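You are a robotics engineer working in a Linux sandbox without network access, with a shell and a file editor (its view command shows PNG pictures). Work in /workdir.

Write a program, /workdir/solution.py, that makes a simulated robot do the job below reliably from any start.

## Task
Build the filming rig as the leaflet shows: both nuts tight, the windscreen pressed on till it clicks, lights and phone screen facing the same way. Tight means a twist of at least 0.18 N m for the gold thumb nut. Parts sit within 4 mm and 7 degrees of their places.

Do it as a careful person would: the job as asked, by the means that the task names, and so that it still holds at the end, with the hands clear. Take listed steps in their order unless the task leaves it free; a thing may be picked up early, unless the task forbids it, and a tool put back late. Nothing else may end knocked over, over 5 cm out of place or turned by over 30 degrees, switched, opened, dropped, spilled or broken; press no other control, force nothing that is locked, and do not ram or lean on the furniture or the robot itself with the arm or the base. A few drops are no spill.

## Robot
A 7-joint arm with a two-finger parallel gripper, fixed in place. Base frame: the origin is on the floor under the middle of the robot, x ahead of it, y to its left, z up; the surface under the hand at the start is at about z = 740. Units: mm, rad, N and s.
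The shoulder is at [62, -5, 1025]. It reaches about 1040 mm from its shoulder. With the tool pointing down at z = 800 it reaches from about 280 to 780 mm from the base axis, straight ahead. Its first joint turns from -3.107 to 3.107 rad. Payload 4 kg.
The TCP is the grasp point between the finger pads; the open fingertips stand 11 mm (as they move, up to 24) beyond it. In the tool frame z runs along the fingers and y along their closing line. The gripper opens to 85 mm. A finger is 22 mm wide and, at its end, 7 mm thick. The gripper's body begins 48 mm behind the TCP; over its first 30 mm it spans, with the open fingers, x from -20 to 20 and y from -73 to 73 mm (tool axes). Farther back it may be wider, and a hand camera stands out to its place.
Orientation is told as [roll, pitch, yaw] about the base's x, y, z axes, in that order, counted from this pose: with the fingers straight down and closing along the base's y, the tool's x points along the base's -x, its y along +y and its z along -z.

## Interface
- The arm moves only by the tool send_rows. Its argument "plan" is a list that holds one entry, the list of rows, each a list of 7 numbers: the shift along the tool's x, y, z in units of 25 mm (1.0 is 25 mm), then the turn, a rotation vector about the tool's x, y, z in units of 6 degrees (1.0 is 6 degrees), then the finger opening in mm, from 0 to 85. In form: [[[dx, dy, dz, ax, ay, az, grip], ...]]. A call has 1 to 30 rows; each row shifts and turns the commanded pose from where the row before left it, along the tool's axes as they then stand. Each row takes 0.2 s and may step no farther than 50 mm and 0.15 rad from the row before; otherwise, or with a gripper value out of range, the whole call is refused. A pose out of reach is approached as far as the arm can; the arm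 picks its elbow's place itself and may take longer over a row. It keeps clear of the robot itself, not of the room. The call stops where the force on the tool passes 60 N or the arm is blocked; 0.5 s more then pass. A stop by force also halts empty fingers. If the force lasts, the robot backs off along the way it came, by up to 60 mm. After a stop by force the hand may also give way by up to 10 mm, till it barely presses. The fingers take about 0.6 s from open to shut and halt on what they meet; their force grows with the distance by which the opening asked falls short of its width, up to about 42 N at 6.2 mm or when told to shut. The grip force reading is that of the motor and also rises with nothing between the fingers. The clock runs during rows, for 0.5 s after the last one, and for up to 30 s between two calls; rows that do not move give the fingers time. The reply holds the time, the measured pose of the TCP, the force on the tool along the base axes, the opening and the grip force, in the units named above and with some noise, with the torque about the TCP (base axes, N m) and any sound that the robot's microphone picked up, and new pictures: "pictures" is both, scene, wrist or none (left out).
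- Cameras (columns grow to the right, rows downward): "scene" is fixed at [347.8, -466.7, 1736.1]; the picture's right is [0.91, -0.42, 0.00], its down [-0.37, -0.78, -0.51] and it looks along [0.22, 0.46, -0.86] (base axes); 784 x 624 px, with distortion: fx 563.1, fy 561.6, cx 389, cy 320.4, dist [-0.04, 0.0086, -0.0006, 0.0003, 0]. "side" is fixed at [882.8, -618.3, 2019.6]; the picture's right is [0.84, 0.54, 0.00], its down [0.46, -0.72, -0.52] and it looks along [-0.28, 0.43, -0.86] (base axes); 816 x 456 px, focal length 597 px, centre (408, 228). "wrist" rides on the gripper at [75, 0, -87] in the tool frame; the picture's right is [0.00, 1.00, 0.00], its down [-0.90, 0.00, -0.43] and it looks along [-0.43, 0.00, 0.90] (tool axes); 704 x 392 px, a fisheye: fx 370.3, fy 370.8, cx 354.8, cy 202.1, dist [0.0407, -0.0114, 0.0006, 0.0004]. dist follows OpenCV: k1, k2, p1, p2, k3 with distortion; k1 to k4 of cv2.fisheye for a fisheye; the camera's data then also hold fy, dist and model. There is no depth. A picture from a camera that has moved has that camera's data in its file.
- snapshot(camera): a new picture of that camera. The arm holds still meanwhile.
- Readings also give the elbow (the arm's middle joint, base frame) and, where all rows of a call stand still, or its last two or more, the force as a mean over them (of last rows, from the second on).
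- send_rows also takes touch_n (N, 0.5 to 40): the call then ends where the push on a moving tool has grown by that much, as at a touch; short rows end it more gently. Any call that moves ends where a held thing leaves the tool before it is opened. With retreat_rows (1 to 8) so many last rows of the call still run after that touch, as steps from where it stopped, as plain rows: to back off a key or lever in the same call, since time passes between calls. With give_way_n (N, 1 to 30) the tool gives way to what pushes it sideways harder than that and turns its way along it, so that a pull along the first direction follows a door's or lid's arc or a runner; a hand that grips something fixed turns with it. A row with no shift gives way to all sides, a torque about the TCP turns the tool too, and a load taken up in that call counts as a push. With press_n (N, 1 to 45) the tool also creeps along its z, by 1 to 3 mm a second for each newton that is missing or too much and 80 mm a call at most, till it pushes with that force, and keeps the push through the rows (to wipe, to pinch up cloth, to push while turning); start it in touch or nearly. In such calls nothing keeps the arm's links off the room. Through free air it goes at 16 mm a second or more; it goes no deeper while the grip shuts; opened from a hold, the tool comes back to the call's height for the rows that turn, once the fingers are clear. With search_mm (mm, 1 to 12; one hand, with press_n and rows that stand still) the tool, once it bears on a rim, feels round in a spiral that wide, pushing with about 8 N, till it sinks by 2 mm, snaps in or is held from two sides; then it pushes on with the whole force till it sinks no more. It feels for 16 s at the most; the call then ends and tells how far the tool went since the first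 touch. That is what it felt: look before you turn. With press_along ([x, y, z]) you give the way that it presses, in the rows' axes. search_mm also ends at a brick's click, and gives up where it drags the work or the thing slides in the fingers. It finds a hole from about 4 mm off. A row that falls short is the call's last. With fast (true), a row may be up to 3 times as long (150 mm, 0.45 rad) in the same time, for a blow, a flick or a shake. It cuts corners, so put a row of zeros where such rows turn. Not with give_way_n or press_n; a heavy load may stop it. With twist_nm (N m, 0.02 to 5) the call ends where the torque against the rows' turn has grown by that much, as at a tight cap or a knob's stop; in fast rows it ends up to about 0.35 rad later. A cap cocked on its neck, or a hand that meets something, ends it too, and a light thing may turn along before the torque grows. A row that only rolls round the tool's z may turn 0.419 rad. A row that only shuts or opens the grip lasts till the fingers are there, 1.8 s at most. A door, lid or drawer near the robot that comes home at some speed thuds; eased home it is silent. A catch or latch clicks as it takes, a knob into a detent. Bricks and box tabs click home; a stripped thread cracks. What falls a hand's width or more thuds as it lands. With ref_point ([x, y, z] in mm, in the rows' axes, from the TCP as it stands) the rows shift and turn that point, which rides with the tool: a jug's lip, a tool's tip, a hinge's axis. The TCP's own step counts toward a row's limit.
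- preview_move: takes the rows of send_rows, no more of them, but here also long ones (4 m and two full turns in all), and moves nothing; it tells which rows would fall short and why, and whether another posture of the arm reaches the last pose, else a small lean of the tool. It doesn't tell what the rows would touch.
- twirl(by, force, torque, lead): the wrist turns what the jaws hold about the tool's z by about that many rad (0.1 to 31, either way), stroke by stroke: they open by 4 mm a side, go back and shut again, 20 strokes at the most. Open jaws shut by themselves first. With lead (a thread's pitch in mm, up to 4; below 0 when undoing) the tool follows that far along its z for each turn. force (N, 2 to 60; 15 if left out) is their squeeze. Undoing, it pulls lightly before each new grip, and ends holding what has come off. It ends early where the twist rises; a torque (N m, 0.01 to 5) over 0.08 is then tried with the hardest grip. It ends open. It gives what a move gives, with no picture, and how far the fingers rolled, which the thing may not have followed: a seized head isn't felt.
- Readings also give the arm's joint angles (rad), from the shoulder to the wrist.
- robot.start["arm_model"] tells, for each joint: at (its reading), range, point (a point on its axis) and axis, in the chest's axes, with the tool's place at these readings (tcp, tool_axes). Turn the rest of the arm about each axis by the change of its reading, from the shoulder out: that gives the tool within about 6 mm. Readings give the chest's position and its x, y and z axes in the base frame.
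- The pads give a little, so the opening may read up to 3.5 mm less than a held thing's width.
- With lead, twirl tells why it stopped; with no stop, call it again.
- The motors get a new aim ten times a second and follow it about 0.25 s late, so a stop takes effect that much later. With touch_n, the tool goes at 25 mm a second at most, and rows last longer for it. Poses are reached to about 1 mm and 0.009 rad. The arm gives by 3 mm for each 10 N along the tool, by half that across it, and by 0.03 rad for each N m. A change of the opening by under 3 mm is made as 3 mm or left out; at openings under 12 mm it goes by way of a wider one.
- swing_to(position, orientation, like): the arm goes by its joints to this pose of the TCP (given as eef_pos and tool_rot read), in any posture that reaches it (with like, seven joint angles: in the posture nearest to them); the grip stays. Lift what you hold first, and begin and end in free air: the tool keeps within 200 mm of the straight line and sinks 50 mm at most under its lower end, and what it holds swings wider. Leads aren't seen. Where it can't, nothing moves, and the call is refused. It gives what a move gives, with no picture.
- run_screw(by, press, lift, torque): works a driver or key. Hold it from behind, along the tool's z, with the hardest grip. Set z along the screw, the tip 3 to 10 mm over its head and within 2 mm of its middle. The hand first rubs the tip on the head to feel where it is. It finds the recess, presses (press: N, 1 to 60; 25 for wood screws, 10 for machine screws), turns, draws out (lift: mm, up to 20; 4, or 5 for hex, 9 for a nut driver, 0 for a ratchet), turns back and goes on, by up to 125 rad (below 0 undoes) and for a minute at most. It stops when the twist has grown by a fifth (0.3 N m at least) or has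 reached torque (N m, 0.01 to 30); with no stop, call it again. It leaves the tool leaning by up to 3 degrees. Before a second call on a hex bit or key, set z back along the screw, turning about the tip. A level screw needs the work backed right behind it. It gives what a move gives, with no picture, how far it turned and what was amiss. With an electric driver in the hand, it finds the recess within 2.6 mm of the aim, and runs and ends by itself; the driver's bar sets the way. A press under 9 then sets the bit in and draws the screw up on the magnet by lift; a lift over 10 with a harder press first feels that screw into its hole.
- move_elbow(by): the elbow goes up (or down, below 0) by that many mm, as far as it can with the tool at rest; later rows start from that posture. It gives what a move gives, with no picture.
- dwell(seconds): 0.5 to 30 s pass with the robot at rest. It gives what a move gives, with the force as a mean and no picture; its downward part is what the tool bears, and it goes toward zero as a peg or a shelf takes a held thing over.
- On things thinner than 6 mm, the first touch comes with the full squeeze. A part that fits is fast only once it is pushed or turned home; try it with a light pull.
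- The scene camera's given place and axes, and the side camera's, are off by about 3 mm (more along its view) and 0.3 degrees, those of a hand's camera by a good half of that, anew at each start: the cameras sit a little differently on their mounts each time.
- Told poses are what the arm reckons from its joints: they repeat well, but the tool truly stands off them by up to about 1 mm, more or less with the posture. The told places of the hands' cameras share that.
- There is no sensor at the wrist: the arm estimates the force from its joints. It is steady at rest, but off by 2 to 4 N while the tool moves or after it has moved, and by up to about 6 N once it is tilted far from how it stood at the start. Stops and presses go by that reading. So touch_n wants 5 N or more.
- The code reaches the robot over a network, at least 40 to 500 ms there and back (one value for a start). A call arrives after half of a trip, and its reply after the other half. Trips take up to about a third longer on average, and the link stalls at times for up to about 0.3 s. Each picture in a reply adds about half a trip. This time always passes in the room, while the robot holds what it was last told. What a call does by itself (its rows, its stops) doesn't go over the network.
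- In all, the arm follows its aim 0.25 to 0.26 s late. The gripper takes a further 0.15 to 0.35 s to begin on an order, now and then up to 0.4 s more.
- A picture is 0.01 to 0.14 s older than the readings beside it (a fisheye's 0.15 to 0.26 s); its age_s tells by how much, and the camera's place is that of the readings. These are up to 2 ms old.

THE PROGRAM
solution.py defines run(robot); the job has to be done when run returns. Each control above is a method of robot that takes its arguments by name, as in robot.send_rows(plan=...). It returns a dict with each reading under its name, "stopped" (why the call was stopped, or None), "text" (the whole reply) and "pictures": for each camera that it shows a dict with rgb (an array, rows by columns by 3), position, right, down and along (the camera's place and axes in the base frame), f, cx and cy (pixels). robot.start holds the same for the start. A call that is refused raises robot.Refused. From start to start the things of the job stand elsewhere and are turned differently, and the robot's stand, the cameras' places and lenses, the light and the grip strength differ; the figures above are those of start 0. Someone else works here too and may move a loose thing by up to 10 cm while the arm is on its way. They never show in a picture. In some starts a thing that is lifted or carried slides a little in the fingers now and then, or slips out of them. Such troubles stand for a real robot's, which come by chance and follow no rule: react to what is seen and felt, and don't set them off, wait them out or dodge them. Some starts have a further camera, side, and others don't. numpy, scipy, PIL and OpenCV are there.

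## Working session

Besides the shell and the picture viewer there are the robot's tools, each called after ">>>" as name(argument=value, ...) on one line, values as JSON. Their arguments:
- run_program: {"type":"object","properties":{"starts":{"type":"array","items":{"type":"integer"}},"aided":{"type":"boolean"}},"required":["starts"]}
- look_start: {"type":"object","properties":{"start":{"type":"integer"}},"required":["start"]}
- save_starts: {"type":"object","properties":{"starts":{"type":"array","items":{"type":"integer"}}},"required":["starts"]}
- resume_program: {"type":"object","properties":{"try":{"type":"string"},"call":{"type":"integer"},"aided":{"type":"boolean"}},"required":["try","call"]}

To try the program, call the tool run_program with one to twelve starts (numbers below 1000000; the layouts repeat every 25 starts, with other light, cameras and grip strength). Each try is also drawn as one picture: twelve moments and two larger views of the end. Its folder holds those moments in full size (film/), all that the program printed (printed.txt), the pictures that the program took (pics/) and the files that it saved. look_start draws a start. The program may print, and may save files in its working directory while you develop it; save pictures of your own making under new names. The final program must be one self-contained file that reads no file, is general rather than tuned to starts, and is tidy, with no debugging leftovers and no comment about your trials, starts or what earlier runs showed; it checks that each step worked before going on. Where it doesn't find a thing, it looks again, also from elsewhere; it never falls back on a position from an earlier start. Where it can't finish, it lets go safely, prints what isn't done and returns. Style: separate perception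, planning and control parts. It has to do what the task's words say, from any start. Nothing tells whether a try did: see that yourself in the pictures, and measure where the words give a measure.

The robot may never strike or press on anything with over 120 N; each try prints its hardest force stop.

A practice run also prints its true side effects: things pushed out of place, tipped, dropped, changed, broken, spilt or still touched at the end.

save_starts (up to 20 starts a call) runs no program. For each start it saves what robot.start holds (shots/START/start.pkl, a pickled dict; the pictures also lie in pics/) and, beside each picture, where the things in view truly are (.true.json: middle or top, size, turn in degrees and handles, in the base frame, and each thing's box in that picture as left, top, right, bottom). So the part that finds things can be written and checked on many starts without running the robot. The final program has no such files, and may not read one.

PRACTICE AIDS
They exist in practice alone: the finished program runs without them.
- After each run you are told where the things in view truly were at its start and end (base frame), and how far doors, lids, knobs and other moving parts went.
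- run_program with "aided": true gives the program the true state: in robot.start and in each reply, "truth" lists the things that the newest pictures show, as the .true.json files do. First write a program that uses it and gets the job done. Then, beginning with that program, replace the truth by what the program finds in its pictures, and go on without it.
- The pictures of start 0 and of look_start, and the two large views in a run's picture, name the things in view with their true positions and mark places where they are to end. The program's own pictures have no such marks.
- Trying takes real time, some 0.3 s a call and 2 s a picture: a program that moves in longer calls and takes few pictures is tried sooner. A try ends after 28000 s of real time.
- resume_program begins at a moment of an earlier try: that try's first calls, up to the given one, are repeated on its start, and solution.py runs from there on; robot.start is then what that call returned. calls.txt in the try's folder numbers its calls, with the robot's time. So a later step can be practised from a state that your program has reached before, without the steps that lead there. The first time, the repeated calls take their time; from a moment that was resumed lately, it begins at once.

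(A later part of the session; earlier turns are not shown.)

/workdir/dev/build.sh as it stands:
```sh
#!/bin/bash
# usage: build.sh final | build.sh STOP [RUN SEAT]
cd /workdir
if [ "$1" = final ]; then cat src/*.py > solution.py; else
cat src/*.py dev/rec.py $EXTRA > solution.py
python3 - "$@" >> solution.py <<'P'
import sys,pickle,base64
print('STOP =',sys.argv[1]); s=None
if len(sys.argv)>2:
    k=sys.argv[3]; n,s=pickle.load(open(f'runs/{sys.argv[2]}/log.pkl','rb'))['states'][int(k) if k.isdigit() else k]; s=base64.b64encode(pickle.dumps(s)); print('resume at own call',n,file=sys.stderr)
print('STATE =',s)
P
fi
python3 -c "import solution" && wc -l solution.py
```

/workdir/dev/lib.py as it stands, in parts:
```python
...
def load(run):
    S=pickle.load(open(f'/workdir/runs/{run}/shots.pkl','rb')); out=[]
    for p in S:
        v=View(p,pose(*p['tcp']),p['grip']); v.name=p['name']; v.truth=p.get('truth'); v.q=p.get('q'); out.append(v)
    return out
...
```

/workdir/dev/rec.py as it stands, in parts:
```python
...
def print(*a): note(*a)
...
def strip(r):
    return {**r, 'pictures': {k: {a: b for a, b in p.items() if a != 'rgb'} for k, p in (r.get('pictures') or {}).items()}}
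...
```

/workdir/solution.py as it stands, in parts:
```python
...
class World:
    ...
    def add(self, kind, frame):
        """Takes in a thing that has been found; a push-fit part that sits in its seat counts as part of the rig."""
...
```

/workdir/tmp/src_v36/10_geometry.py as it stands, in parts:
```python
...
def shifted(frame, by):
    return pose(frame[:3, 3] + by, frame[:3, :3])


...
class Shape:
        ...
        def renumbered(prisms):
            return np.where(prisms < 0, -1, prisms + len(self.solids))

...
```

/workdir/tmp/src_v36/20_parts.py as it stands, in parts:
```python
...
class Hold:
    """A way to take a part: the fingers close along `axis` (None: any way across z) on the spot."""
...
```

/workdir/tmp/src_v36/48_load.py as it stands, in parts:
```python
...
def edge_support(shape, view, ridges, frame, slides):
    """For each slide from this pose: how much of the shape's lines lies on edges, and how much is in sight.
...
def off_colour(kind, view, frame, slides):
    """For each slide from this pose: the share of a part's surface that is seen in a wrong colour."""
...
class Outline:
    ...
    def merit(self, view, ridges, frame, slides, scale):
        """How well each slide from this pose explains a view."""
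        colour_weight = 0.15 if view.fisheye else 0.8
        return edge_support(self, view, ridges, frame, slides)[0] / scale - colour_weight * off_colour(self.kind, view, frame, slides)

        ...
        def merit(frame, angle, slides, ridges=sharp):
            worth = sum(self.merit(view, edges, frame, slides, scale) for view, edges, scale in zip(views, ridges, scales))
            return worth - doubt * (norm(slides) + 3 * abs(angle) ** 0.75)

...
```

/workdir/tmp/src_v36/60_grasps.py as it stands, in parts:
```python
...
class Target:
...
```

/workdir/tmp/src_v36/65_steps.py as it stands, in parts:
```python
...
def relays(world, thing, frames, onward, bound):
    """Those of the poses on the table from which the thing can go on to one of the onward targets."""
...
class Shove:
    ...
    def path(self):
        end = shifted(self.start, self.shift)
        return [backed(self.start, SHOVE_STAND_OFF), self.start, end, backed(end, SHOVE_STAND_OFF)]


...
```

```bash
cd /workdir; cat src/80_fitting.py src/90_job.py
```

```text
# =====================================================================================
# Control: fitting a part into its seat
# =====================================================================================

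THREAD_PITCH, NUT_TORQUE, LEAST_NUT_ROLL = 1.25, 0.3, 20.0
GRIP_PUSH, FIRMEST_PUSH = 24.0, 52.0
OVERRUN = 11.0    # the arm gives, so it aims this far beyond a place at which it expects a touch
NUDGES = ((0, 0), (0, 0), (1.5, 0), (-1.5, 0), (0, 0), (0, 1.5), (0, -1.5), (3, 0), (0, 0), (-3, 0), (1.5, 1.5), (-1.5, -1.5))


def has_clicked(arm):
    return arm.heard('click', 'snap')


def looks_seated(worker, thing):
    fit = fit_in_seat(worker.world, thing, [worker.look()])
    return fit.score > 0.42 and fit.amount > 15 and -4 < fit.frame[2, 3] - thing.frame[2, 3] < 2.5


def low_side(worker, thing):
    """The way toward the low end of a part that is cocked in its seat; None if it lies level."""
    frame = fit_in_seat(worker.world, thing, [worker.look()]).frame
    return unit(frame[:3, 2] * (1, 1, 0)) if tilt_of(frame) > 1.5 * DEG else None


def press_on(worker, thing, force):
    """Presses on a seated part's top with the fingertips; gives how far it was felt to stand above its place.
    A battery with one end on the rim of its bay is first drawn off that rim."""
    arm, (touch, opening) = worker.arm, pressing_pose(worker.world, thing)
    above = shifted(touch, (HOVER + thing.seat.entry) * Z)
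    downhill = low_side(worker, thing) if thing.kind is BATTERY else None
    worker.set_fingers(opening)
    worker.travel(above)
    arm.rest(3)
    idle = arm.force
    if arm.lower(above[2, 3] - touch[2, 3] + OVERRUN):
        if downhill is not None:
            arm.move(shifted(arm.aim, -2 * Z), shifted(arm.aim, 4 * downhill - 4 * Z), speed=10)
        arm.push(force, idle, touch[2, 3] - (9 if thing.kind is WINDSCREEN else 4))
    short = arm.tool[2, 3] - touch[2, 3]
    arm.move(above, speed=100)
    return short


def press_home(worker, thing):
    """Presses on a part until it is felt, or heard, to be home. One that will not go home has to be fitted anew."""
    for force in (thing.seat.push, min(1.35 * thing.seat.push, FIRMEST_PUSH)):
        short = press_on(worker, thing, force)
        if has_clicked(worker.arm) if thing.kind is WINDSCREEN else -4 < short < 2.5:
            return
    if short > 3:
        thing.frame, thing.seat = shifted(thing.frame, short * Z), None
        raise Setback(f'the {thing.kind.name} does not go home')
    if short < -4 and not looks_seated(worker, thing):
        worker.lose(thing)


def check_rig(worker):
    """Looks over the parts on the bar: one that has fallen out is lost, one that may not be home is pressed on."""
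    world, views = worker.world, worker.look_at_rig()
    for thing in [thing for thing in world.things if thing.seat]:
        on_top = thing.seat.push and thing.seat.host is not BASE
        if on_top and has_fallen(world, thing, views):
            worker.lose(thing)
        if not thing.checked or (on_top and stands_proud(world, thing, views)):
            thing.checked = True
            press_home(worker, topmost(world, thing))


class Fitting:
    """Brings the held part into its seat, makes it fast, and checks that it sits there."""

    def __init__(self, worker, target):
        self.worker, self.arm, self.world, self.load = worker, worker.arm, worker.world, worker.load
        self.seat, self.kind, self.host = target.seat, target.seat.kind, worker.world.the(target.seat.host)
        self.in_host = inv(self.host.frame) @ target.frame
        self.views = []
        self.home = None           # the tool's pose once the part is in its seat
        self.idle = None           # the force reading in free air
        self.voids = 0             # how often the part has been lowered without meeting anything

    @property
    def target(self):
        return Target(self.host.frame @ self.in_host, self.seat)

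    @property
    def short(self):
        """How far the held part still is above its place."""
        return self.arm.tool[2, 3] - self.home[2, 3]

    def run(self):
        self.insert()
        if not self.seat.panel:
            self.arm.push(12, self.idle, self.home[2, 3] + 1)
            self.worker.let_go(shifted(self.target.frame, self.short * Z))
            return
        firm = self.screw_down() if self.kind is NUT else self.push_home()
        thing = self.worker.let_go(self.host.frame @ pose(self.seat.place), self.seat)
        if not (looks_seated(self.worker, thing) and firm):
            press_home(self.worker, thing)
        thing.checked = True

    def hover(self):
        """The tool's pose just above the seat, for the way that the part now sits in the fingers."""
        if self.load.has_slid:
            space, frame = Space(self.world), self.target.frame
            targets = [Target(alike, self.seat) for alike in sorted(self.kind.alike(frame), key=lambda f: angle_between(f, frame))]
            target = next((target for target in targets if still_fits(space, self.load.grasp, target)), None)
            if not target:
                raise Setback(f'the {self.kind.name} sits badly in the fingers')
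            self.in_host = inv(self.host.frame) @ target.frame
        return shifted(self.target.frame @ inv(self.load.in_hand), self.target.drop * Z)

    def look(self):
        """Looks at the held part and at the host that is to take it; tells whether the host is where it was."""
        view, in_hand = self.worker.look_at_load()
        self.views = self.views[-2:] + [view]
        fit = examine(self.host.kind, self.host.frame, self.views, self.world.solids(self.host), HOSTING, (7, 4, 2.5, 2))
        if rating(fit) > ABSENT:
            self.world.move(self.host, fit.frame)
        self.home, self.idle = self.target.frame @ inv(in_hand), self.arm.force
        return fit.score > 0.35

    def look_from_the_side(self):
        stands = vantages(Space(self.world), self.worker.body(), self.hover(), self.host, self.world.solids(self.host))
        if not any(map(self.worker.try_travel, stands)):
            self.worker.travel(self.hover())
        self.views = []
        return self.look()

    def find_host(self, first):
        """Makes sure of where the host is: at first a look from the side may do, else the whole rig is looked over."""
        if not (first and self.look_from_the_side()):
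            views = self.worker.look_at_rig()
            if not self.look_from_the_side() and self.host.seat and any(
                    fault(self.world, self.host, views) for fault in (has_fallen, stands_proud)):
                raise Setback(f'the {self.host.kind.name} has come out of its seat')

    def take_aim(self):
        for _ in range(4):
            if self.load.in_doubt:
                self.worker.show_load()
            self.worker.travel(self.hover())
            self.look()
            if not self.load.in_doubt and norm(self.hover()[:3, 3] - self.arm.aim[:3, 3]) < 3:
                return True
        return False

    def lower(self):
        """Lowers the part until it meets something. The filter's rails end below the top of the light's face,
        so it comes down in front of that face and is laid against it."""
        arm, front = self.arm, -self.host.frame[:3, 1]
        if self.host.kind is FILL_LIGHT:
            arm.move_by(2.5 * front, speed=20)
            if arm.lower(HOVER + 3):
                return True
            arm.move_by(-3.2 * front, speed=15)
        return arm.lower(arm.aim[2, 3] - self.home[2, 3] + OVERRUN)

    def enter(self, nudge, firmly, feel_round):
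        """Lowers the part onto its seat; tells whether it has gone in."""
        arm, inside = self.arm, self.seat.inside
        aside = unit(self.home[:3, 1] * (1, 1, 0))
        arm.move(shifted(self.home, self.target.drop * Z + nudge[0] * np.cross(Z, aside) + nudge[1] * aside), speed=40)
        touched = self.lower()
        self.worker.check_hold()
        if not touched:
            self.voids += 1
            return False
        if self.short > inside and firmly:
            arm.push(min(self.seat.push, 18 if self.kind.stands else 12), self.idle, self.home[2, 3] + 1)
        if self.short > inside and feel_round:
            arm.rest(3, press_n=12, search_mm=3, press_along=(-arm.tool[2, :3]).tolist())
            arm.aim = arm.tool
        self.worker.check_hold()
        doubtful = firmly and not self.kind.stands and abs(self.short) > 1.5
        return -6 < self.short < inside and not (doubtful and self.has_given_way())

    def has_given_way(self):
        """Whether a flat part, instead of going in, has been pushed back or swung aside between the pads."""
        in_hand = self.worker.look_at_load()[1]
        off = (self.arm.tool @ in_hand - self.target.frame)[:3, 3]
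        return self.load.in_doubt and (off[2] > self.seat.inside or norm(off[:2]) > 10)

    def insert(self):
        """A part that can stand is soon given up, to be taken anew. A flat one gets more attempts, and gentler ones,
        since it easily pivots between the pads."""
        for attempt, nudge in enumerate(NUDGES[:7] if self.kind.stands else NUDGES):
            if attempt in (1, 4, 8):
                self.worker.show_load()
            if attempt % 4 == 0:
                self.find_host(first=not attempt)
            if self.take_aim():
                self.arm.sounds.clear()
                feel_round = attempt in ((4, 8) if self.seat.panel else (1, 4, 8))
                if self.enter(nudge, self.kind.stands or attempt > 0, feel_round):
                    return
                self.arm.move_by(max(self.target.drop - self.short, HOVER) * Z, speed=40)
                if self.voids > 1 and self.host.seat and self.host.kind is not BAR:
                    self.worker.lose(self.host)
        raise Setback(f'the {self.kind.name} did not go in')

    def push_home(self):
        """Pushes the part in as hard as the fingers hold it; tells whether that has surely brought it home.
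        The battery may sit too tight for that."""
        force = min(self.seat.push, GRIP_PUSH)
        felt = self.arm.push(force, self.idle, self.home[2, 3] - 3)
        if self.kind is WINDSCREEN:
            return has_clicked(self.arm)
        return felt > force - 4 and abs(self.short) < 2 and not self.load.has_slid and self.kind is not BATTERY

    def screw_down(self):
        """Turns the nut until it is tight; since the twist reading is noisy, last strokes with the hardest grip make
        sure of that. A nut that jams early, or never tightens, is taken off again."""
        arm, rolled = self.arm, 0.0
        for _ in range(6):
            rolled += arm.twirl(by=31, force=20, torque=NUT_TORQUE, lead=THREAD_PITCH)
            if arm.stopped_by('torque asked') and rolled > LEAST_NUT_ROLL:
                arm.twirl(by=3, force=60, torque=2 * NUT_TORQUE)
                return True
        for _ in range(5):
            arm.twirl(by=-31, force=40, lead=-THREAD_PITCH)
            if arm.reply['stopped']:
                break
        arm.grip(0)
        self.worker.check_hold()
        if arm.move_by(self.target.drop * Z, speed=25, touch_n=8):
            raise Setback('the thumb nut did not run down its thread')
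        return False


# =====================================================================================
# The job
# =====================================================================================

MOST_SETBACKS, MOST_TRIES = 18, 20


class Job:
    """Works through the leaflet, and recovers from what goes wrong on the way."""

    def __init__(self, robot):
        self.worker = Worker(robot)
        self.troubles = (Setback, robot.Refused)
        self.tries = dict.fromkeys(SEATS, 0)
        self.drags = 0
        self.first_base_frame = self.last_put_aside = None

    @property
    def world(self):
        return self.worker.world

    def run(self):
        self.worker.first_survey()
        if not self.world.all(BASE):
            print('Not done: the base of the rig was not found, so nothing was built.')
            return
        self.first_base_frame = self.world.the(BASE).frame
        self.persist(self.make_room, 5)
        self.persist(self.build, MOST_SETBACKS)
        self.withdraw()
        left = ', '.join(f'{seat.kind.name} (step {seat.panel})' for seat in self.world.open_seats())
        print(f'Not done: these parts are not fitted: {left}.' if left else 'The rig is built.')

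    def persist(self, stage, most_setbacks):
        for count in range(most_setbacks):
            try:
                self.recover(after_setback=count > 0)
                stage()
                return
            except self.troubles as trouble:
                print(f'Setback: {trouble}.')

    def recover(self, after_setback):
        """Empties the hand, and makes sure of where things are."""
        worker = self.worker
        if worker.load:
            self.put_aside(worker.load)
        unexplained = after_setback and not worker.lost
        worker.find_lost()
        if unexplained or self.world.lacks_parts():
            worker.review()
        if unexplained or any(thing.seat and not thing.checked for thing in self.world.things):
            check_rig(worker)

    def put_aside(self, load):
        """A part that cannot stand is hard to take up once it lies flat, so it first gets a try at a berth."""
        kind = load.thing.kind
        berths = [] if kind.stands or load is self.last_put_aside else block_targets(self.world, kind)
        target, self.last_put_aside = best_target(Space(self.world), kind, load.grasp, berths), load
        if target:
            Fitting(self.worker, target).run()
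        else:
            self.worker.lay_down()

    def make_room(self):
        """Settles which way the rig faces, and moves what would be in its way or hard to get at beside it."""
        base = self.world.the(BASE)
        while not self.world.lacks_parts():
            facing, drag, awkward = plan_site(self.world, self.first_base_frame, 3 * 4 ** self.drags)
            if not drag:
                base.frame = base.frame @ facing
                for thing in awkward:
                    self.stand_aside(thing)
                return
            self.drags += 1
            self.worker.drag_base(drag)

    def stand_aside(self, thing):
        for _ in range(3):
            transfer = plan_transfer(self.world, thing)
            if not transfer or self.carry_out(thing, transfer):
                return

    def carry_out(self, thing, transfer):
        """Gives False if things have been moved, so that the transfer must be planned anew."""
        if not self.worker.take(thing, transfer.grasp):
            return False
        if transfer.target.seat:
            Fitting(self.worker, transfer.target).run()
        else:
            self.worker.lay_down(transfer.target)
        return True

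    def build(self):
        while self.world.open_seats():
            panel = self.world.open_seats()[0].panel
            seats = [seat for seat in self.world.open_seats() if seat.panel == panel and self.tries[seat] < MOST_TRIES]
            if not seats:
                return
            self.advance(sorted(seats, key=lambda seat: self.tries[seat] // 5))
        check_rig(self.worker)

    def advance(self, seats):
        """Brings a part nearer to the first of these seats for which there is a way."""
        for seat in seats:
            pinned = self.tries[seat] > 3 or any(map(is_stored, self.world.loose(seat.kind)))
            for caution in (1.0, 0.4) if pinned else (1.0,):
                self.world.caution = caution
                thing, transfer = plan_step(self.world, seat, detour=self.tries[seat] > 2)
                if transfer:
                    self.tries[seat] += 1
                    self.carry_out(thing, transfer)
                    return
        for seat in seats:
            self.tries[seat] += 3
            for thing in self.world.loose(seat.kind):
                shove = None if is_stored(thing) else plan_shove(self.world, thing)
                if shove:
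                    self.worker.shove(thing, shove)
                    return
        raise Setback(f'no way was found to take the {seats[0].kind.name}')

    def withdraw(self):
        """Sets down what is still held, and takes the hand up clear of everything."""
        worker = self.worker
        for _ in range(3):
            with contextlib.suppress(*self.troubles):
                if worker.load:
                    worker.set_down_by_touch()
        high = raised(worker.arm.aim, TABLE_Z + 330)
        if high is not None:
            with contextlib.suppress(*self.troubles):
                worker.try_travel(high)


def run(robot):
    Job(robot).run()
```

```bash
cd /workdir; awk 'length>125{print FILENAME":"FNR": "length": "$0}' src/*.py; python3 - <<'P'
import ast,re,collections
s=open('solution.py').read(); t=ast.parse(s)
words=collections.Counter(re.findall(r'[A-Za-z_]\w*',s))
names=set()
for n in ast.walk(t):
    if isinstance(n,(ast.FunctionDef,ast.ClassDef)): names.add(n.name)
    if isinstance(n,ast.Name) and isinstance(n.ctx,ast.Store): names.add(n.id)
    if isinstance(n,ast.Attribute) and isinstance(n.ctx,ast.Store): names.add(n.attr)
    if isinstance(n,ast.alias): names.add(n.asname or n.name)
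    if isinstance(n,ast.arg): names.add(n.arg)
print('used once:',[n for n in names if words[n]<2])
# unused locals / args per function
for f in ast.walk(t):
    if isinstance(f,ast.FunctionDef):
        st={n.id for n in ast.walk(f) if isinstance(n,ast.Name) and isinstance(n.ctx,ast.Store)}|{a.arg for a in f.args.args}
        ld={n.id for n in ast.walk(f) if isinstance(n,ast.Name) and isinstance(n.ctx,ast.Load)}
        u=st-ld-{'_','self'}
        if u: print(f.name,u)
print([w for w in ('open(','truth','pickle','TODO','debug','start 0') if w in s])
P
```

```text
src/10_geometry.py:217: 129:         lines = [apply(frame, lines[:, :3]), lines[:, 3:6] @ rot, lines[:, 6:9] @ rot, lines[:, 9:11], renumbered(lines[:, 11:])]
src/20_parts.py:215: 128:            (Hold(None, 28, (0, 0, 8), (5.5, 3.5)), Hold(None, 28, (0, 0, 12), (3.5,), 2), Hold(None, 28, (0, 0, 3), (3.5,), 2)))
src/40_finding.py:155: 128:         fit = max([fit] + [examine(kind, start, views, others, stiffness, (5, 4, 3, 2), frame) for start in starts], key=rating)
src/48_load.py:107: 134:         return edge_support(self, view, ridges, frame, slides)[0] / scale - colour_weight * off_colour(self.kind, view, frame, slides)
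src/48_load.py:130: 126:         return shifted(frame, slide[0]), merit(frame, angle, slide, lenient) > 1.1 * merit(firm, 0, 0 * slide, lenient) + 0.01
src/60_grasps.py:174: 126:         return any(cost + self.pick_cost(grasp) < bound for cost, _, grasps in self.picks if cost < bound for grasp in grasps)
src/65_steps.py:114: 133:         onward += [replace(berth, cost=relay.cost + 5) for relay in relays(world, thing, [berth.frame], onward[:kind.turns], FAILED)]
src/65_steps.py:166: 128:     behind = [np.append((thing.middle - back * way)[:2], TABLE_Z + 1.8) for back in range(10, round(thing.kind.radius) + 60, 5)]
src/80_fitting.py:10: 126: NUDGES = ((0, 0), (0, 0), (1.5, 0), (-1.5, 0), (0, 0), (0, 1.5), (0, -1.5), (3, 0), (0, 0), (-3, 0), (1.5, 1.5), (-1.5, -1.5))
src/80_fitting.py:109: 131:             targets = [Target(alike, self.seat) for alike in sorted(self.kind.alike(frame), key=lambda f: angle_between(f, frame))]
used once: ['__len__', '__getitem__', '__post_init__', '__add__']
lying_guesses {'score'}
[]
```

```bash
cd /workdir; python3 - <<'P'
def ed(f,a,b):
    s=open(f).read(); assert s.count(a)==1,(f,a); open(f,'w').write(s.replace(a,b))
ed('src/10_geometry.py',"lines[:, 6:9] @ rot, lines[:, 9:11], renumbered(lines[:, 11:])]","lines[:, 6:9] @ rot,\n                 lines[:, 9:11], renumbered(lines[:, 11:])]")
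ed('src/20_parts.py',"Hold(None, 28, (0, 0, 12), (3.5,), 2), Hold(None, 28, (0, 0, 3)","Hold(None, 28, (0, 0, 12), (3.5,), 2),\n            Hold(None, 28, (0, 0, 3)")
ed('src/40_finding.py',"for start in starts], key=rating)","for start in starts],\n                  key=rating)")
ed('src/48_load.py',"return edge_support(self, view, ridges, frame, slides)[0] / scale - colour_weight * off_colour(self.kind, view, frame, slides)","return (edge_support(self, view, ridges, frame, slides)[0] / scale\n                - colour_weight * off_colour(self.kind, view, frame, slides))")
ed('src/48_load.py',"return shifted(frame, slide[0]), merit(frame, angle, slide, lenient) > 1.1 * merit(firm, 0, 0 * slide, lenient) + 0.01","return (shifted(frame, slide[0]),\n                merit(frame, angle, slide, lenient) > 1.1 * merit(firm, 0, 0 * slide, lenient) + 0.01)")
ed('src/60_grasps.py',"< bound for cost, _, grasps in self.picks if cost < bound for grasp in grasps)","< bound\n                   for cost, _, grasps in self.picks if cost < bound for grasp in grasps)")
ed('src/65_steps.py',"cost=relay.cost + 5) for relay in relays(","cost=relay.cost + 5)\n                   for relay in relays(")
ed('src/65_steps.py',"TABLE_Z + 1.8) for back in range(","TABLE_Z + 1.8)\n              for back in range(")
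ed('src/80_fitting.py',"(0, 1.5), (0, -1.5), (3, 0), (0, 0), (-3, 0)","(0, 1.5), (0, -1.5), (3, 0),\n          (0, 0), (-3, 0)")
ed('src/80_fitting.py',"[Target(alike, self.seat) for alike in sorted(","[Target(alike, self.seat)\n                       for alike in sorted(")
P
dev/build.sh final; python3 - <<'P'
import ast,re
a=ast.dump(ast.parse(open('/workdir/solution.py').read())); b=ast.dump(ast.parse(open('/workdir/tmp/final_v36.py').read()))
print('same program:',a==b)
s=open('/workdir/solution.py').read()
print('blank runs:',sorted({len(m) for m in re.findall(r'\n+(?=# ====.*\n# [A-Z])',s)}), 'max line',max(map(len,s.splitlines())))
P
grep -n -B3 '^# ====' solution.py | grep -A2 -v '^[0-9]*-$' | head -0; cp solution.py tmp/final_v36.py
```

```text
3171 solution.py
same program: True
blank runs: [2, 3, 4] max line 125
```

```bash
cd /workdir; python3 - <<'P'
import glob
fs=sorted(glob.glob('src/*.py'))
for i,f in enumerate(fs):
    s=open(f).read().strip('\n')+'\n'
    open(f,'w').write(('' if i==0 else '\n' if i==1 else '\n\n')+s)
P
dev/build.sh final; python3 - <<'P'
import ast,re
a=ast.dump(ast.parse(open('/workdir/solution.py').read())); b=ast.dump(ast.parse(open('/workdir/tmp/final_v36.py').read()))
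s=open('/workdir/solution.py').read()
print('same program:',a==b,sorted({len(m) for m in re.findall(r'\n+(?=# ====.*\n# [A-Z])',s)}), '\n\n\n\n' in s)
P
cp solution.py tmp/final_v36.py; rm -rf tmp/src_v36; cp -r src tmp/src_v36; md5sum solution.py
```

```text
3179 solution.py
same program: True [2, 3] False
8d371dc7e51087f39ba1bbe833dae818  solution.py
```

>>> run_program(starts=[309,310,311,312,313,314], aided=false)

```text
start 309: the program ran to its end; ended at 1452 s after 536 calls; force stops 0; side effects: none; picture: runs/052_start309/film.png
truly, at the start (base frame, mm): filming rig base middle [559.0, 145.0, 786.0], turned -93.0 degrees; white battery pack middle [672.0, 376.0, 752.0], turned -108.0 degrees; pink rig bar middle [426.0, 225.0, 748.0], turned -102.0 degrees; stand ring light middle [599.0, -306.0, 827.0], turned 178.0 degrees; blue phone cradle middle [370.0, -143.0, 773.0], turned 37.0 degrees; grey fill light middle [710.0, -84.0, 751.0], turned 80.0 degrees; red microphone mount middle [667.0, 46.0, 760.0], turned -3.0 degrees; black pop shield middle [609.0, -36.0, 806.0], turned 178.0 degrees; purple phone middle [550.0, 563.0, 814.0], turned 11.0 degrees; yellow light filter middle [564.0, 495.0, 780.0], turned 11.0 degrees; silver pencil microphone middle [573.0, 450.0, 797.0], turned 11.0 degrees; gold thumb nut middle [720.0, 62.0, 747.0], turned -77.0 degrees; gold thumb nut middle [454.0, -49.0, 747.0], turned 33.0 degrees; orange windscreen middle [451.0, 529.0, 760.0], turned 80.0 degrees; peg block middle [604.0, -171.0, 751.0], turned -92.0 degrees
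truly, at the end (base frame, mm): filming rig base middle [559.0, 145.0, 786.0], turned -93.0 degrees; white battery pack middle [560.0, 145.0, 766.0], turned -93.0 degrees; pink rig bar middle [559.0, 144.0, 814.0], turned -93.0 degrees; stand ring light middle [568.0, 322.0, 887.0], turned -93.0 degrees; blue phone cradle middle [559.0, 144.0, 840.0], turned 87.0 degrees; grey fill light middle [550.0, -34.0, 847.0], turned -93.0 degrees; red microphone mount middle [538.0, 27.0, 837.0], turned -93.0 degrees; black pop shield middle [513.0, 28.0, 894.0], turned -93.0 degrees; purple phone middle [559.0, 145.0, 912.0], turned -93.0 degrees; yellow light filter middle [544.0, -33.0, 876.0], turned 87.0 degrees; silver pencil microphone middle [553.0, 27.0, 889.0], turned -4.0 degrees; gold thumb nut middle [563.0, 215.0, 829.0], turned 33.0 degrees; gold thumb nut middle [556.0, 75.0, 829.0], turned 20.0 degrees; orange windscreen middle [553.0, 27.0, 936.0], turned -7.0 degrees; filming rig leaflet middle [865.0, 195.0, 873.0], turned -95.0 degrees; peg block middle [604.0, -171.0, 751.0], turned -92.0 degrees
Setback: the thumb nut slipped out of the fingers.
The rig is built.

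start 310: the program ran to its end; ended at 1950 s after 530 calls; force stops 0; side effects: rig ring on the floor; picture: runs/052_start310/film.png
truly, at the start (base frame, mm): filming rig base middle [452.0, 166.0, 786.0], turned -149.0 degrees; white battery pack middle [484.0, 335.0, 752.0], turned -5.0 degrees; pink rig bar middle [665.0, 135.0, 748.0], turned -90.0 degrees; stand ring light middle [597.0, -315.0, 827.0], turned -180.0 degrees; blue phone cradle middle [711.0, -66.0, 773.0], turned -85.0 degrees; grey fill light middle [641.0, -395.0, 751.0], turned -53.0 degrees; red microphone mount middle [756.0, -207.0, 760.0], turned -67.0 degrees; black pop shield middle [597.0, -45.0, 806.0], turned -180.0 degrees; purple phone middle [587.0, 522.0, 814.0], turned -6.0 degrees; yellow light filter middle [580.0, 452.0, 780.0], turned -6.0 degrees; silver pencil microphone middle [575.0, 406.0, 797.0], turned -6.0 degrees; gold thumb nut middle [407.0, -39.0, 747.0], turned 26.0 degrees; gold thumb nut middle [524.0, -1.0, 747.0], turned -160.0 degrees; orange windscreen middle [560.0, 599.0, 760.0], turned -140.0 degrees; peg block middle [597.0, -180.0, 751.0], turned -90.0 degrees
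truly, at the end (base frame, mm): filming rig base middle [452.0, 166.0, 786.0], turned -150.0 degrees; white battery pack middle [452.0, 166.0, 766.0], turned 31.0 degrees; pink rig bar middle [452.0, 167.0, 814.0], turned -150.0 degrees; stand ring light middle [24.0, -415.0, 10.0], turned 14.0 degrees; blue phone cradle middle [452.0, 167.0, 840.0], turned -149.0 degrees; grey fill light middle [606.0, 256.0, 847.0], turned 31.0 degrees; red microphone mount middle [562.0, 213.0, 837.0], turned 30.0 degrees; black pop shield middle [597.0, -45.0, 806.0], turned 180.0 degrees; purple phone middle [587.0, 522.0, 814.0], turned -6.0 degrees; yellow light filter middle [580.0, 452.0, 780.0], turned -6.0 degrees; silver pencil microphone middle [575.0, 406.0, 797.0], turned -6.0 degrees; gold thumb nut middle [392.0, 131.0, 829.0], turned 16.0 degrees; gold thumb nut middle [513.0, 202.0, 829.0], turned -171.0 degrees; orange windscreen middle [560.0, 599.0, 760.0], turned -140.0 degrees; peg block middle [597.0, -180.0, 751.0], turned -90.0 degrees; filming rig leaflet middle [858.0, 186.0, 873.0], turned -94.0 degrees
Setback: the ring light slipped out of the fingers.
Setback: no way was found to take the ring light.
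Setback: no way was found to take the ring light.
Setback: no way was found to take the ring light.
Setback: no way was found to take the ring light.
Setback: no way was found to take the ring light.
Setback: no way was found to take the ring light.
Setback: no way was found to take the ring light.
Not done: these parts are not fitted: ring light (step 5), microphone (step 6), phone (step 6), light filter (step 6), pop shield (step 7), windscreen (step 7).

start 311: the program ran to its end; ended at 1422 s after 515 calls; force stops 0; side effects: none; picture: runs/052_start311/film.png
truly, at the start (base frame, mm): filming rig base middle [608.0, 138.0, 786.0], turned -90.0 degrees; white battery pack middle [372.0, 173.0, 752.0], turned -128.0 degrees; pink rig bar middle [715.0, 135.0, 748.0], turned -90.0 degrees; stand ring light middle [621.0, -347.0, 827.0], turned -175.0 degrees; blue phone cradle middle [452.0, -33.0, 773.0], turned -112.0 degrees; grey fill light middle [486.0, -242.0, 751.0], turned -113.0 degrees; red microphone mount middle [539.0, -8.0, 760.0], turned -109.0 degrees; black pop shield middle [598.0, -78.0, 806.0], turned -175.0 degrees; purple phone middle [649.0, 476.0, 814.0], turned -20.0 degrees; yellow light filter middle [625.0, 410.0, 780.0], turned -20.0 degrees; silver pencil microphone middle [609.0, 367.0, 797.0], turned -20.0 degrees; gold thumb nut middle [488.0, 187.0, 747.0], turned -90.0 degrees; gold thumb nut middle [799.0, -38.0, 747.0], turned -88.0 degrees; orange windscreen middle [537.0, 623.0, 760.0], turned -114.0 degrees; slotted block middle [628.0, 419.0, 752.0], turned 70.0 degrees
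truly, at the end (base frame, mm): filming rig base middle [568.0, 142.0, 786.0], turned -114.0 degrees; white battery pack middle [568.0, 142.0, 766.0], turned -114.0 degrees; pink rig bar middle [567.0, 142.0, 814.0], turned -114.0 degrees; stand ring light middle [493.0, -20.0, 887.0], turned 65.0 degrees; blue phone cradle middle [567.0, 142.0, 840.0], turned -114.0 degrees; grey fill light middle [642.0, 304.0, 847.0], turned 65.0 degrees; red microphone mount middle [631.0, 243.0, 837.0], turned 65.0 degrees; black pop shield middle [653.0, 233.0, 894.0], turned -115.0 degrees; purple phone middle [567.0, 142.0, 912.0], turned 66.0 degrees; yellow light filter middle [647.0, 301.0, 876.0], turned 65.0 degrees; silver pencil microphone middle [616.0, 250.0, 889.0], turned -25.0 degrees; gold thumb nut middle [539.0, 78.0, 829.0], turned -101.0 degrees; gold thumb nut middle [596.0, 205.0, 829.0], turned -179.0 degrees; orange windscreen middle [617.0, 250.0, 936.0], turned -166.0 degrees; filming rig leaflet middle [907.0, 266.0, 873.0], turned -79.0 degrees; peg block middle [609.0, -213.0, 751.0], turned -85.0 degrees
Setback: the thumb nut slipped out of the fingers.
The rig is built.

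start 312: the program ran to its end; ended at 1497 s after 549 calls; force stops 0; side effects: none; picture: runs/052_start312/film.png
truly, at the start (base frame, mm): filming rig base middle [616.0, 61.0, 786.0], turned -83.0 degrees; white battery pack middle [830.0, 315.0, 752.0], turned 15.0 degrees; pink rig bar middle [737.0, 110.0, 748.0], turned 88.0 degrees; stand ring light middle [654.0, -364.0, 827.0], turned -179.0 degrees; blue phone cradle middle [759.0, -284.0, 773.0], turned 120.0 degrees; grey fill light middle [455.0, -28.0, 751.0], turned 157.0 degrees; red microphone mount middle [436.0, -147.0, 760.0], turned 57.0 degrees; black pop shield middle [650.0, -94.0, 806.0], turned -179.0 degrees; purple phone middle [532.0, 328.0, 814.0], turned -32.0 degrees; yellow light filter middle [495.0, 269.0, 780.0], turned -32.0 degrees; silver pencil microphone middle [471.0, 230.0, 797.0], turned -32.0 degrees; gold thumb nut middle [543.0, -138.0, 747.0], turned 15.0 degrees; gold thumb nut middle [450.0, 77.0, 747.0], turned 147.0 degrees; orange windscreen middle [691.0, 549.0, 760.0], turned -156.0 degrees; peg block middle [652.0, -229.0, 751.0], turned -89.0 degrees
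truly, at the end (base frame, mm): filming rig base middle [600.0, 58.0, 786.0], turned -93.0 degrees; white battery pack middle [600.0, 58.0, 766.0], turned -93.0 degrees; pink rig bar middle [600.0, 59.0, 814.0], turned 87.0 degrees; stand ring light middle [592.0, -119.0, 887.0], turned 87.0 degrees; blue phone cradle middle [600.0, 59.0, 840.0], turned 87.0 degrees; grey fill light middle [609.0, 236.0, 847.0], turned 87.0 degrees; red microphone mount middle [621.0, 175.0, 837.0], turned 87.0 degrees; black pop shield middle [645.0, 174.0, 894.0], turned 87.0 degrees; purple phone middle [599.0, 59.0, 912.0], turned 87.0 degrees; yellow light filter middle [615.0, 236.0, 876.0], turned 87.0 degrees; silver pencil microphone middle [605.0, 176.0, 889.0], turned -32.0 degrees; gold thumb nut middle [597.0, -12.0, 829.0], turned -4.0 degrees; gold thumb nut middle [603.0, 128.0, 829.0], turned 124.0 degrees; orange windscreen middle [605.0, 176.0, 936.0], turned -152.0 degrees; filming rig leaflet middle [931.0, -6.0, 873.0], turned -80.0 degrees; peg block middle [652.0, -229.0, 751.0], turned -89.0 degrees
Setback: the thumb nut slipped out of the fingers.
The rig is built.

start 313: the program ran to its end; ended at 1279 s after 430 calls; force stops 0; side effects: none; picture: runs/052_start313/film.png
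truly, at the start (base frame, mm): filming rig base middle [485.0, 179.0, 786.0], turned 75.0 degrees; white battery pack middle [361.0, 433.0, 752.0], turned 145.0 degrees; pink rig bar middle [660.0, 106.0, 748.0], turned 92.0 degrees; stand ring light middle [594.0, -333.0, 827.0], turned -172.0 degrees; blue phone cradle middle [346.0, -124.0, 773.0], turned 80.0 degrees; grey fill light middle [421.0, -5.0, 751.0], turned 105.0 degrees; red microphone mount middle [745.0, -217.0, 760.0], turned 55.0 degrees; black pop shield middle [554.0, -66.0, 806.0], turned -172.0 degrees; purple phone middle [594.0, 552.0, 814.0], turned -3.0 degrees; yellow light filter middle [591.0, 482.0, 780.0], turned -3.0 degrees; silver pencil microphone middle [589.0, 436.0, 797.0], turned -3.0 degrees; gold thumb nut middle [506.0, 17.0, 747.0], turned -43.0 degrees; gold thumb nut middle [705.0, -131.0, 747.0], turned -104.0 degrees; orange windscreen middle [576.0, 347.0, 760.0], turned 2.0 degrees; peg block middle [574.0, -200.0, 751.0], turned -82.0 degrees
truly, at the end (base frame, mm): filming rig base middle [485.0, 179.0, 786.0], turned 75.0 degrees; white battery pack middle [485.0, 179.0, 766.0], turned -105.0 degrees; pink rig bar middle [485.0, 179.0, 814.0], turned 75.0 degrees; stand ring light middle [440.0, 7.0, 887.0], turned 75.0 degrees; blue phone cradle middle [485.0, 179.0, 840.0], turned 75.0 degrees; grey fill light middle [530.0, 351.0, 847.0], turned 75.0 degrees; red microphone mount middle [530.0, 289.0, 837.0], turned 76.0 degrees; black pop shield middle [554.0, 283.0, 894.0], turned -104.0 degrees; purple phone middle [486.0, 179.0, 912.0], turned 75.0 degrees; yellow light filter middle [536.0, 349.0, 876.0], turned 75.0 degrees; silver pencil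 microphone middle [515.0, 293.0, 889.0], turned -13.0 degrees; gold thumb nut middle [468.0, 112.0, 829.0], turned -50.0 degrees; gold thumb nut middle [503.0, 247.0, 829.0], turned -135.0 degrees; orange windscreen middle [515.0, 293.0, 936.0], turned 20.0 degrees; filming rig leaflet middle [811.0, 184.0, 873.0], turned -95.0 degrees
The rig is built.

start 314: the program ran to its end; ended at 1230 s after 435 calls; force stops 0; side effects: none; picture: runs/052_start314/film.png
truly, at the start (base frame, mm): filming rig base middle [447.0, 40.0, 786.0], turned 12.0 degrees; white battery pack middle [348.0, 348.0, 752.0], turned -55.0 degrees; pink rig bar middle [665.0, 35.0, 748.0], turned -90.0 degrees; stand ring light middle [602.0, -365.0, 827.0], turned -179.0 degrees; blue phone cradle middle [480.0, -144.0, 773.0], turned -77.0 degrees; grey fill light middle [367.0, -143.0, 751.0], turned -114.0 degrees; red microphone mount middle [530.0, -314.0, 760.0], turned 94.0 degrees; black pop shield middle [598.0, -95.0, 806.0], turned -179.0 degrees; purple phone middle [714.0, 407.0, 814.0], turned -34.0 degrees; yellow light filter middle [674.0, 349.0, 780.0], turned -34.0 degrees; silver pencil microphone middle [648.0, 311.0, 797.0], turned -34.0 degrees; gold thumb nut middle [535.0, -147.0, 747.0], turned 173.0 degrees; gold thumb nut middle [728.0, -78.0, 747.0], turned 126.0 degrees; orange windscreen middle [483.0, 262.0, 760.0], turned 146.0 degrees; peg block middle [600.0, -230.0, 751.0], turned -89.0 degrees
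truly, at the end (base frame, mm): filming rig base middle [447.0, 40.0, 786.0], turned 12.0 degrees; white battery pack middle [447.0, 40.0, 766.0], turned -168.0 degrees; pink rig bar middle [447.0, 40.0, 814.0], turned 12.0 degrees; stand ring light middle [273.0, 3.0, 887.0], turned 12.0 degrees; blue phone cradle middle [447.0, 40.0, 840.0], turned 12.0 degrees; grey fill light middle [621.0, 77.0, 847.0], turned 12.0 degrees; red microphone mount middle [565.0, 50.0, 837.0], turned 12.0 degrees; black pop shield middle [570.0, 26.0, 894.0], turned -168.0 degrees; purple phone middle [447.0, 41.0, 912.0], turned 12.0 degrees; yellow light filter middle [623.0, 71.0, 876.0], turned 12.0 degrees; silver pencil microphone middle [562.0, 65.0, 889.0], turned -48.0 degrees; gold thumb nut middle [516.0, 55.0, 829.0], turned 174.0 degrees; gold thumb nut middle [379.0, 26.0, 829.0], turned 124.0 degrees; orange windscreen middle [562.0, 65.0, 936.0], turned -139.0 degrees; peg block middle [600.0, -230.0, 751.0], turned -89.0 degrees; filming rig leaflet middle [875.0, -33.0, 873.0], turned -86.0 degrees
Setback: the windscreen is not where it should be.
The rig is built.
```

View /workdir/runs/052_start310/film.png

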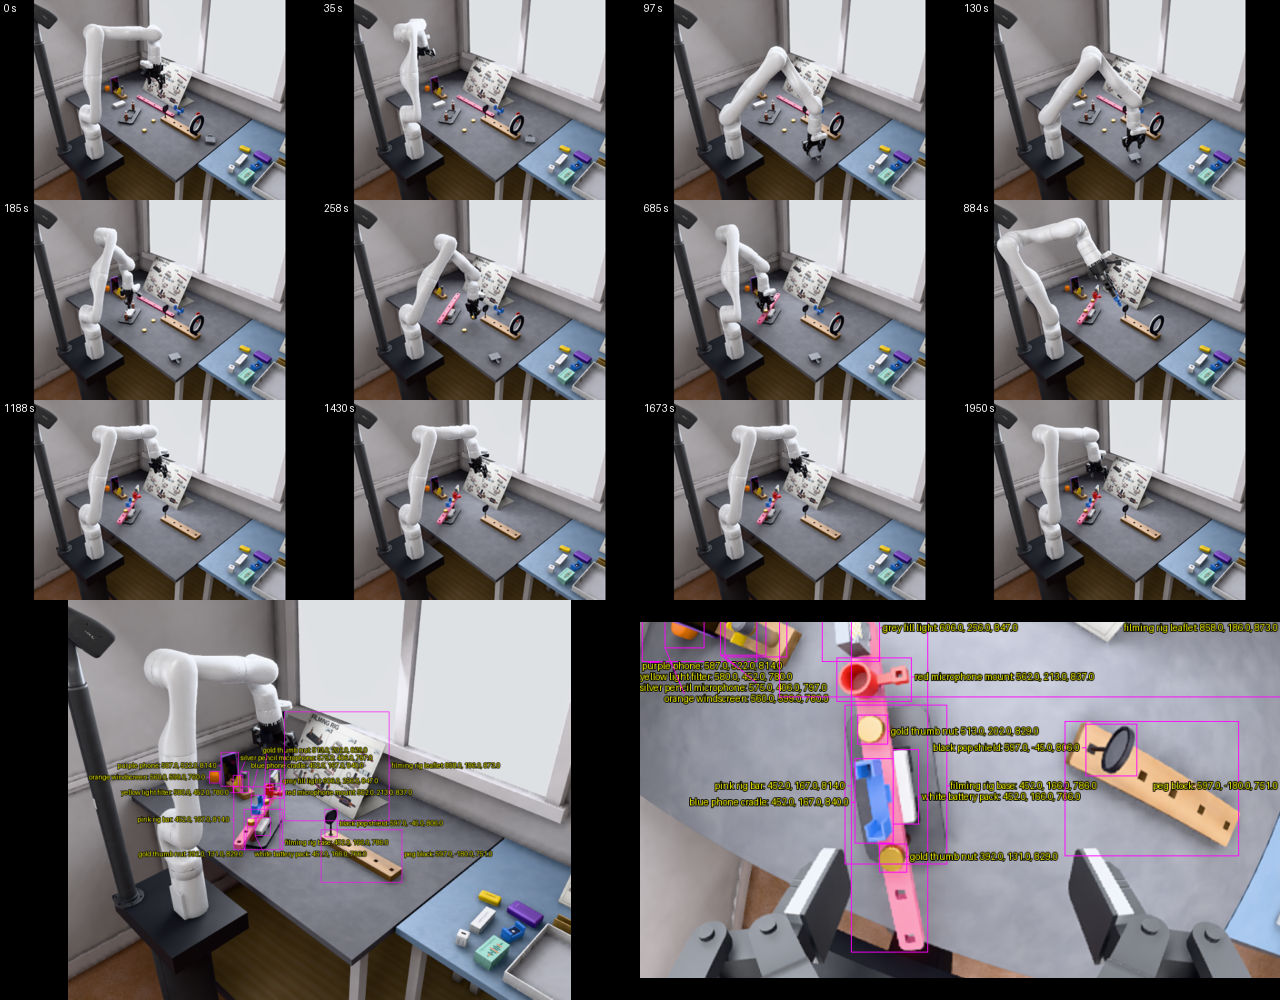

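```bash
cd /workdir; md5sum solution.py; ls runs/052_start310 runs/052_start310/film; ls runs/052_start310/pics | wc -l; head -3 runs/052_start310/calls.txt | cut -c1-400; grep -n -i -E 'left the tool|heard|thud' runs/052_start310/calls.txt | cut -c1-300; cat dev/calls.py
```

```text
8d371dc7e51087f39ba1bbe833dae818  solution.py
runs/052_start310:
calls.txt
film
film.png
pics
printed.txt
solution.py

runs/052_start310/film:
00_0s.png
01_35s.png
02_97s.png
03_130s.png
04_185s.png
05_258s.png
06_685s.png
07_884s.png
08_1188s.png
09_1430s.png
10_1673s.png
11_1950s.png
348
1 1.0 s send_rows
2 5.7 s swing_to
3 10.4 s swing_to
import sys,pickle,numpy as np
np.set_printoptions(precision=2,suppress=True,linewidth=200)
L=pickle.load(open(f'/workdir/runs/{sys.argv[1]}/log.pkl','rb'))['log']
known=('time','eef_pos','tool_rot','ft_force','ft_torque','grip_width','grip_force','joint angles','elbow','chest position','chest axes','mean force')
for spec in sys.argv[2:]:
    a,_,b=spec.partition('-')
    for i in range(int(a),min(int(b or a)+1,len(L))):
        n,k,r=L[i]
        o={x:(np.round(y,2).tolist() if not isinstance(y,str) else y) for x,y in k.items() if x not in('plan','position','orientation','press_along')}
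        if 'plan' in k: n='rows%d'%len(k['plan'][0])
        if isinstance(r,str): print(i,n,o,r); continue
        if 'eef_pos' not in r: print(i,n,o,r['text'][:300]); continue
        o.pop('like',0)
        print(i,n,' '.join(f'{x}={y}' for x,y in o.items()),'t',r['time'],r['eef_pos'],'F',r.get('mean force',r['ft_force']),'T',r['ft_torque'],'w',r['grip_width'],'q',np.array(r['joint angles']),' | '.join(l for l in r['text'].split('\n') if l.split(':')[0] not in known and not l.startswith('pic'))[:400])
```

```bash
cd /workdir; awk '$2>900 && $2<1075' runs/052_start310/calls.txt | tr '\n' ';'; echo; ls runs/052_start310/pics | sed -n '215,275p' | tr '\n' ' '; cat runs/052_start310/pics/$(ls runs/052_start310/pics | grep json | sed -n 120p)
```

```text
246 901.3 s send_rows;247 905.1 s send_rows;248 906.5 s send_rows;249 907.6 s send_rows;250 908.6 s send_rows;251 910.0 s send_rows;252 911.3 s send_rows;253 912.3 s send_rows;254 914.2 s send_rows;255 914.9 s send_rows;256 916.1 s send_rows;257 919.9 s send_rows;258 921.3 s send_rows;259 922.6 s send_rows;260 923.8 s send_rows;261 924.9 s send_rows;262 926.5 s send_rows;263 927.9 s send_rows;264 932.2 s swing_to;265 933.2 s send_rows;266 934.5 s send_rows;267 935.4 s send_rows;268 938.5 s send_rows;269 940.0 s send_rows;270 941.0 s send_rows;271 942.6 s send_rows;272 944.0 s send_rows;273 945.3 s send_rows;274 949.5 s swing_to;275 953.7 s swing_to;276 955.1 s send_rows;277 956.9 s send_rows;278 957.8 s send_rows;279 959.7 s swing_to;280 960.7 s send_rows;281 985.9 s send_rows;282 988.8 s swing_to;283 991.6 s swing_to;284 992.6 s send_rows;285 994.6 s swing_to;286 995.6 s send_rows;287 997.8 s swing_to;288 998.8 s send_rows;289 1000.8 s send_rows;290 1001.8 s send_rows;291 1002.9 s send_rows;292 1005.2 s swing_to;293 1006.2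 s send_rows;294 1008.5 s swing_to;295 1009.5 s send_rows;296 1011.9 s swing_to;297 1012.9 s send_rows;298 1045.2 s send_rows;299 1046.9 s send_rows;300 1049.1 s swing_to;301 1050.1 s send_rows;302 1052.3 s swing_to;303 1053.3 s send_rows;304 1055.4 s swing_to;305 1056.3 s send_rows;
419_wrist.json 419_wrist.png 421_wrist.json 421_wrist.png 425_wrist.json 425_wrist.png 427_wrist.json 427_wrist.png 429_wrist.json 429_wrist.png 432_wrist.json 432_wrist.png 435_wrist.json 435_wrist.png 437_wrist.json 437_wrist.png 439_wrist.json 439_wrist.png 441_wrist.json 441_wrist.png 443_wrist.json 443_wrist.png 445_wrist.json 445_wrist.png 447_wrist.json 447_wrist.png 452_wrist.json 452_wrist.png 454_wrist.json 454_wrist.png 457_wrist.json 457_wrist.png 459_wrist.json 459_wrist.png 461_wrist.json 461_wrist.png 464_wrist.json 464_wrist.png 467_wrist.json 467_wrist.png 469_wrist.json 469_wrist.png 471_wrist.json 471_wrist.png 474_wrist.json 474_wrist.png 476_wrist.json 476_wrist.png 478_wrist.json 478_wrist.png 480_wrist.json 480_wrist.png 484_wrist.json 484_wrist.png 486_wrist.json 486_wrist.png 489_wrist.json 489_wrist.png 491_wrist.json 491_wrist.png 493_wrist.json {"position": [644.4, -367.2, 1170.3], "right": [-0.5358, -0.8444, -0.0013], "down": [-0.8361, 0.5304, 0.1402], "along": [-0.1177, 0.0762, -0.9901], "f": 370.3, "cx": 354.8, "cy": 202.1, "fy": 370.8, "dist": [0.0407, -0.0114, 0.0006, 0.0004], "model": "fisheye", "age_s": 0.175}
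```

```bash
cd /workdir; python3 - <<'P'
import glob,json,cv2,numpy as np,os
fs=[f for f in sorted(glob.glob('runs/052_start310/pics/*.png')) if 258<=int(os.path.basename(f)[:3])<=292]
ims=[]
for f in fs:
    j=json.load(open(f[:-4]+'.json')); print(os.path.basename(f),j['position'],j['along'])
    im=cv2.resize(cv2.imread(f),(469,261)); cv2.putText(im,os.path.basename(f),(5,18),0,0.6,(0,255,255),2); ims.append(im)
ims=ims[:12]
while len(ims)%3: ims.append(ims[0]*0)
cv2.imwrite('tmp/m310.png',np.vstack([np.hstack(ims[i:i+3]) for i in range(0,len(ims),3)]))
P
```

```text
261_wrist.png [793.4, -130.0, 971.5] [-0.4263, -0.0343, -0.9039]
263_wrist.png [787.8, -60.1, 931.4] [-0.4267, -0.0343, -0.9038]
266_wrist.png [786.4, -60.1, 880.6] [-0.4276, -0.0337, -0.9034]
270_wrist.png [550.4, 136.8, 1022.4] [-0.2099, 0.3628, -0.9078]
276_wrist.png [218.9, -366.0, 1370.4] [-0.1813, -0.2954, -0.938]
277_scene.png [-484.0, -1086.9, 1810.9] [0.5967, 0.6076, -0.5241]
281_wrist.png [489.0, 103.6, 992.3] [-0.2048, 0.3566, -0.9116]
286_wrist.png [218.4, -366.8, 1371.0] [-0.179, -0.2917, -0.9396]
287_scene.png [-484.0, -1086.9, 1810.9] [0.5967, 0.6076, -0.5241]
291_wrist.png [487.6, 107.1, 999.0] [-0.1879, 0.3166, -0.9298]
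```

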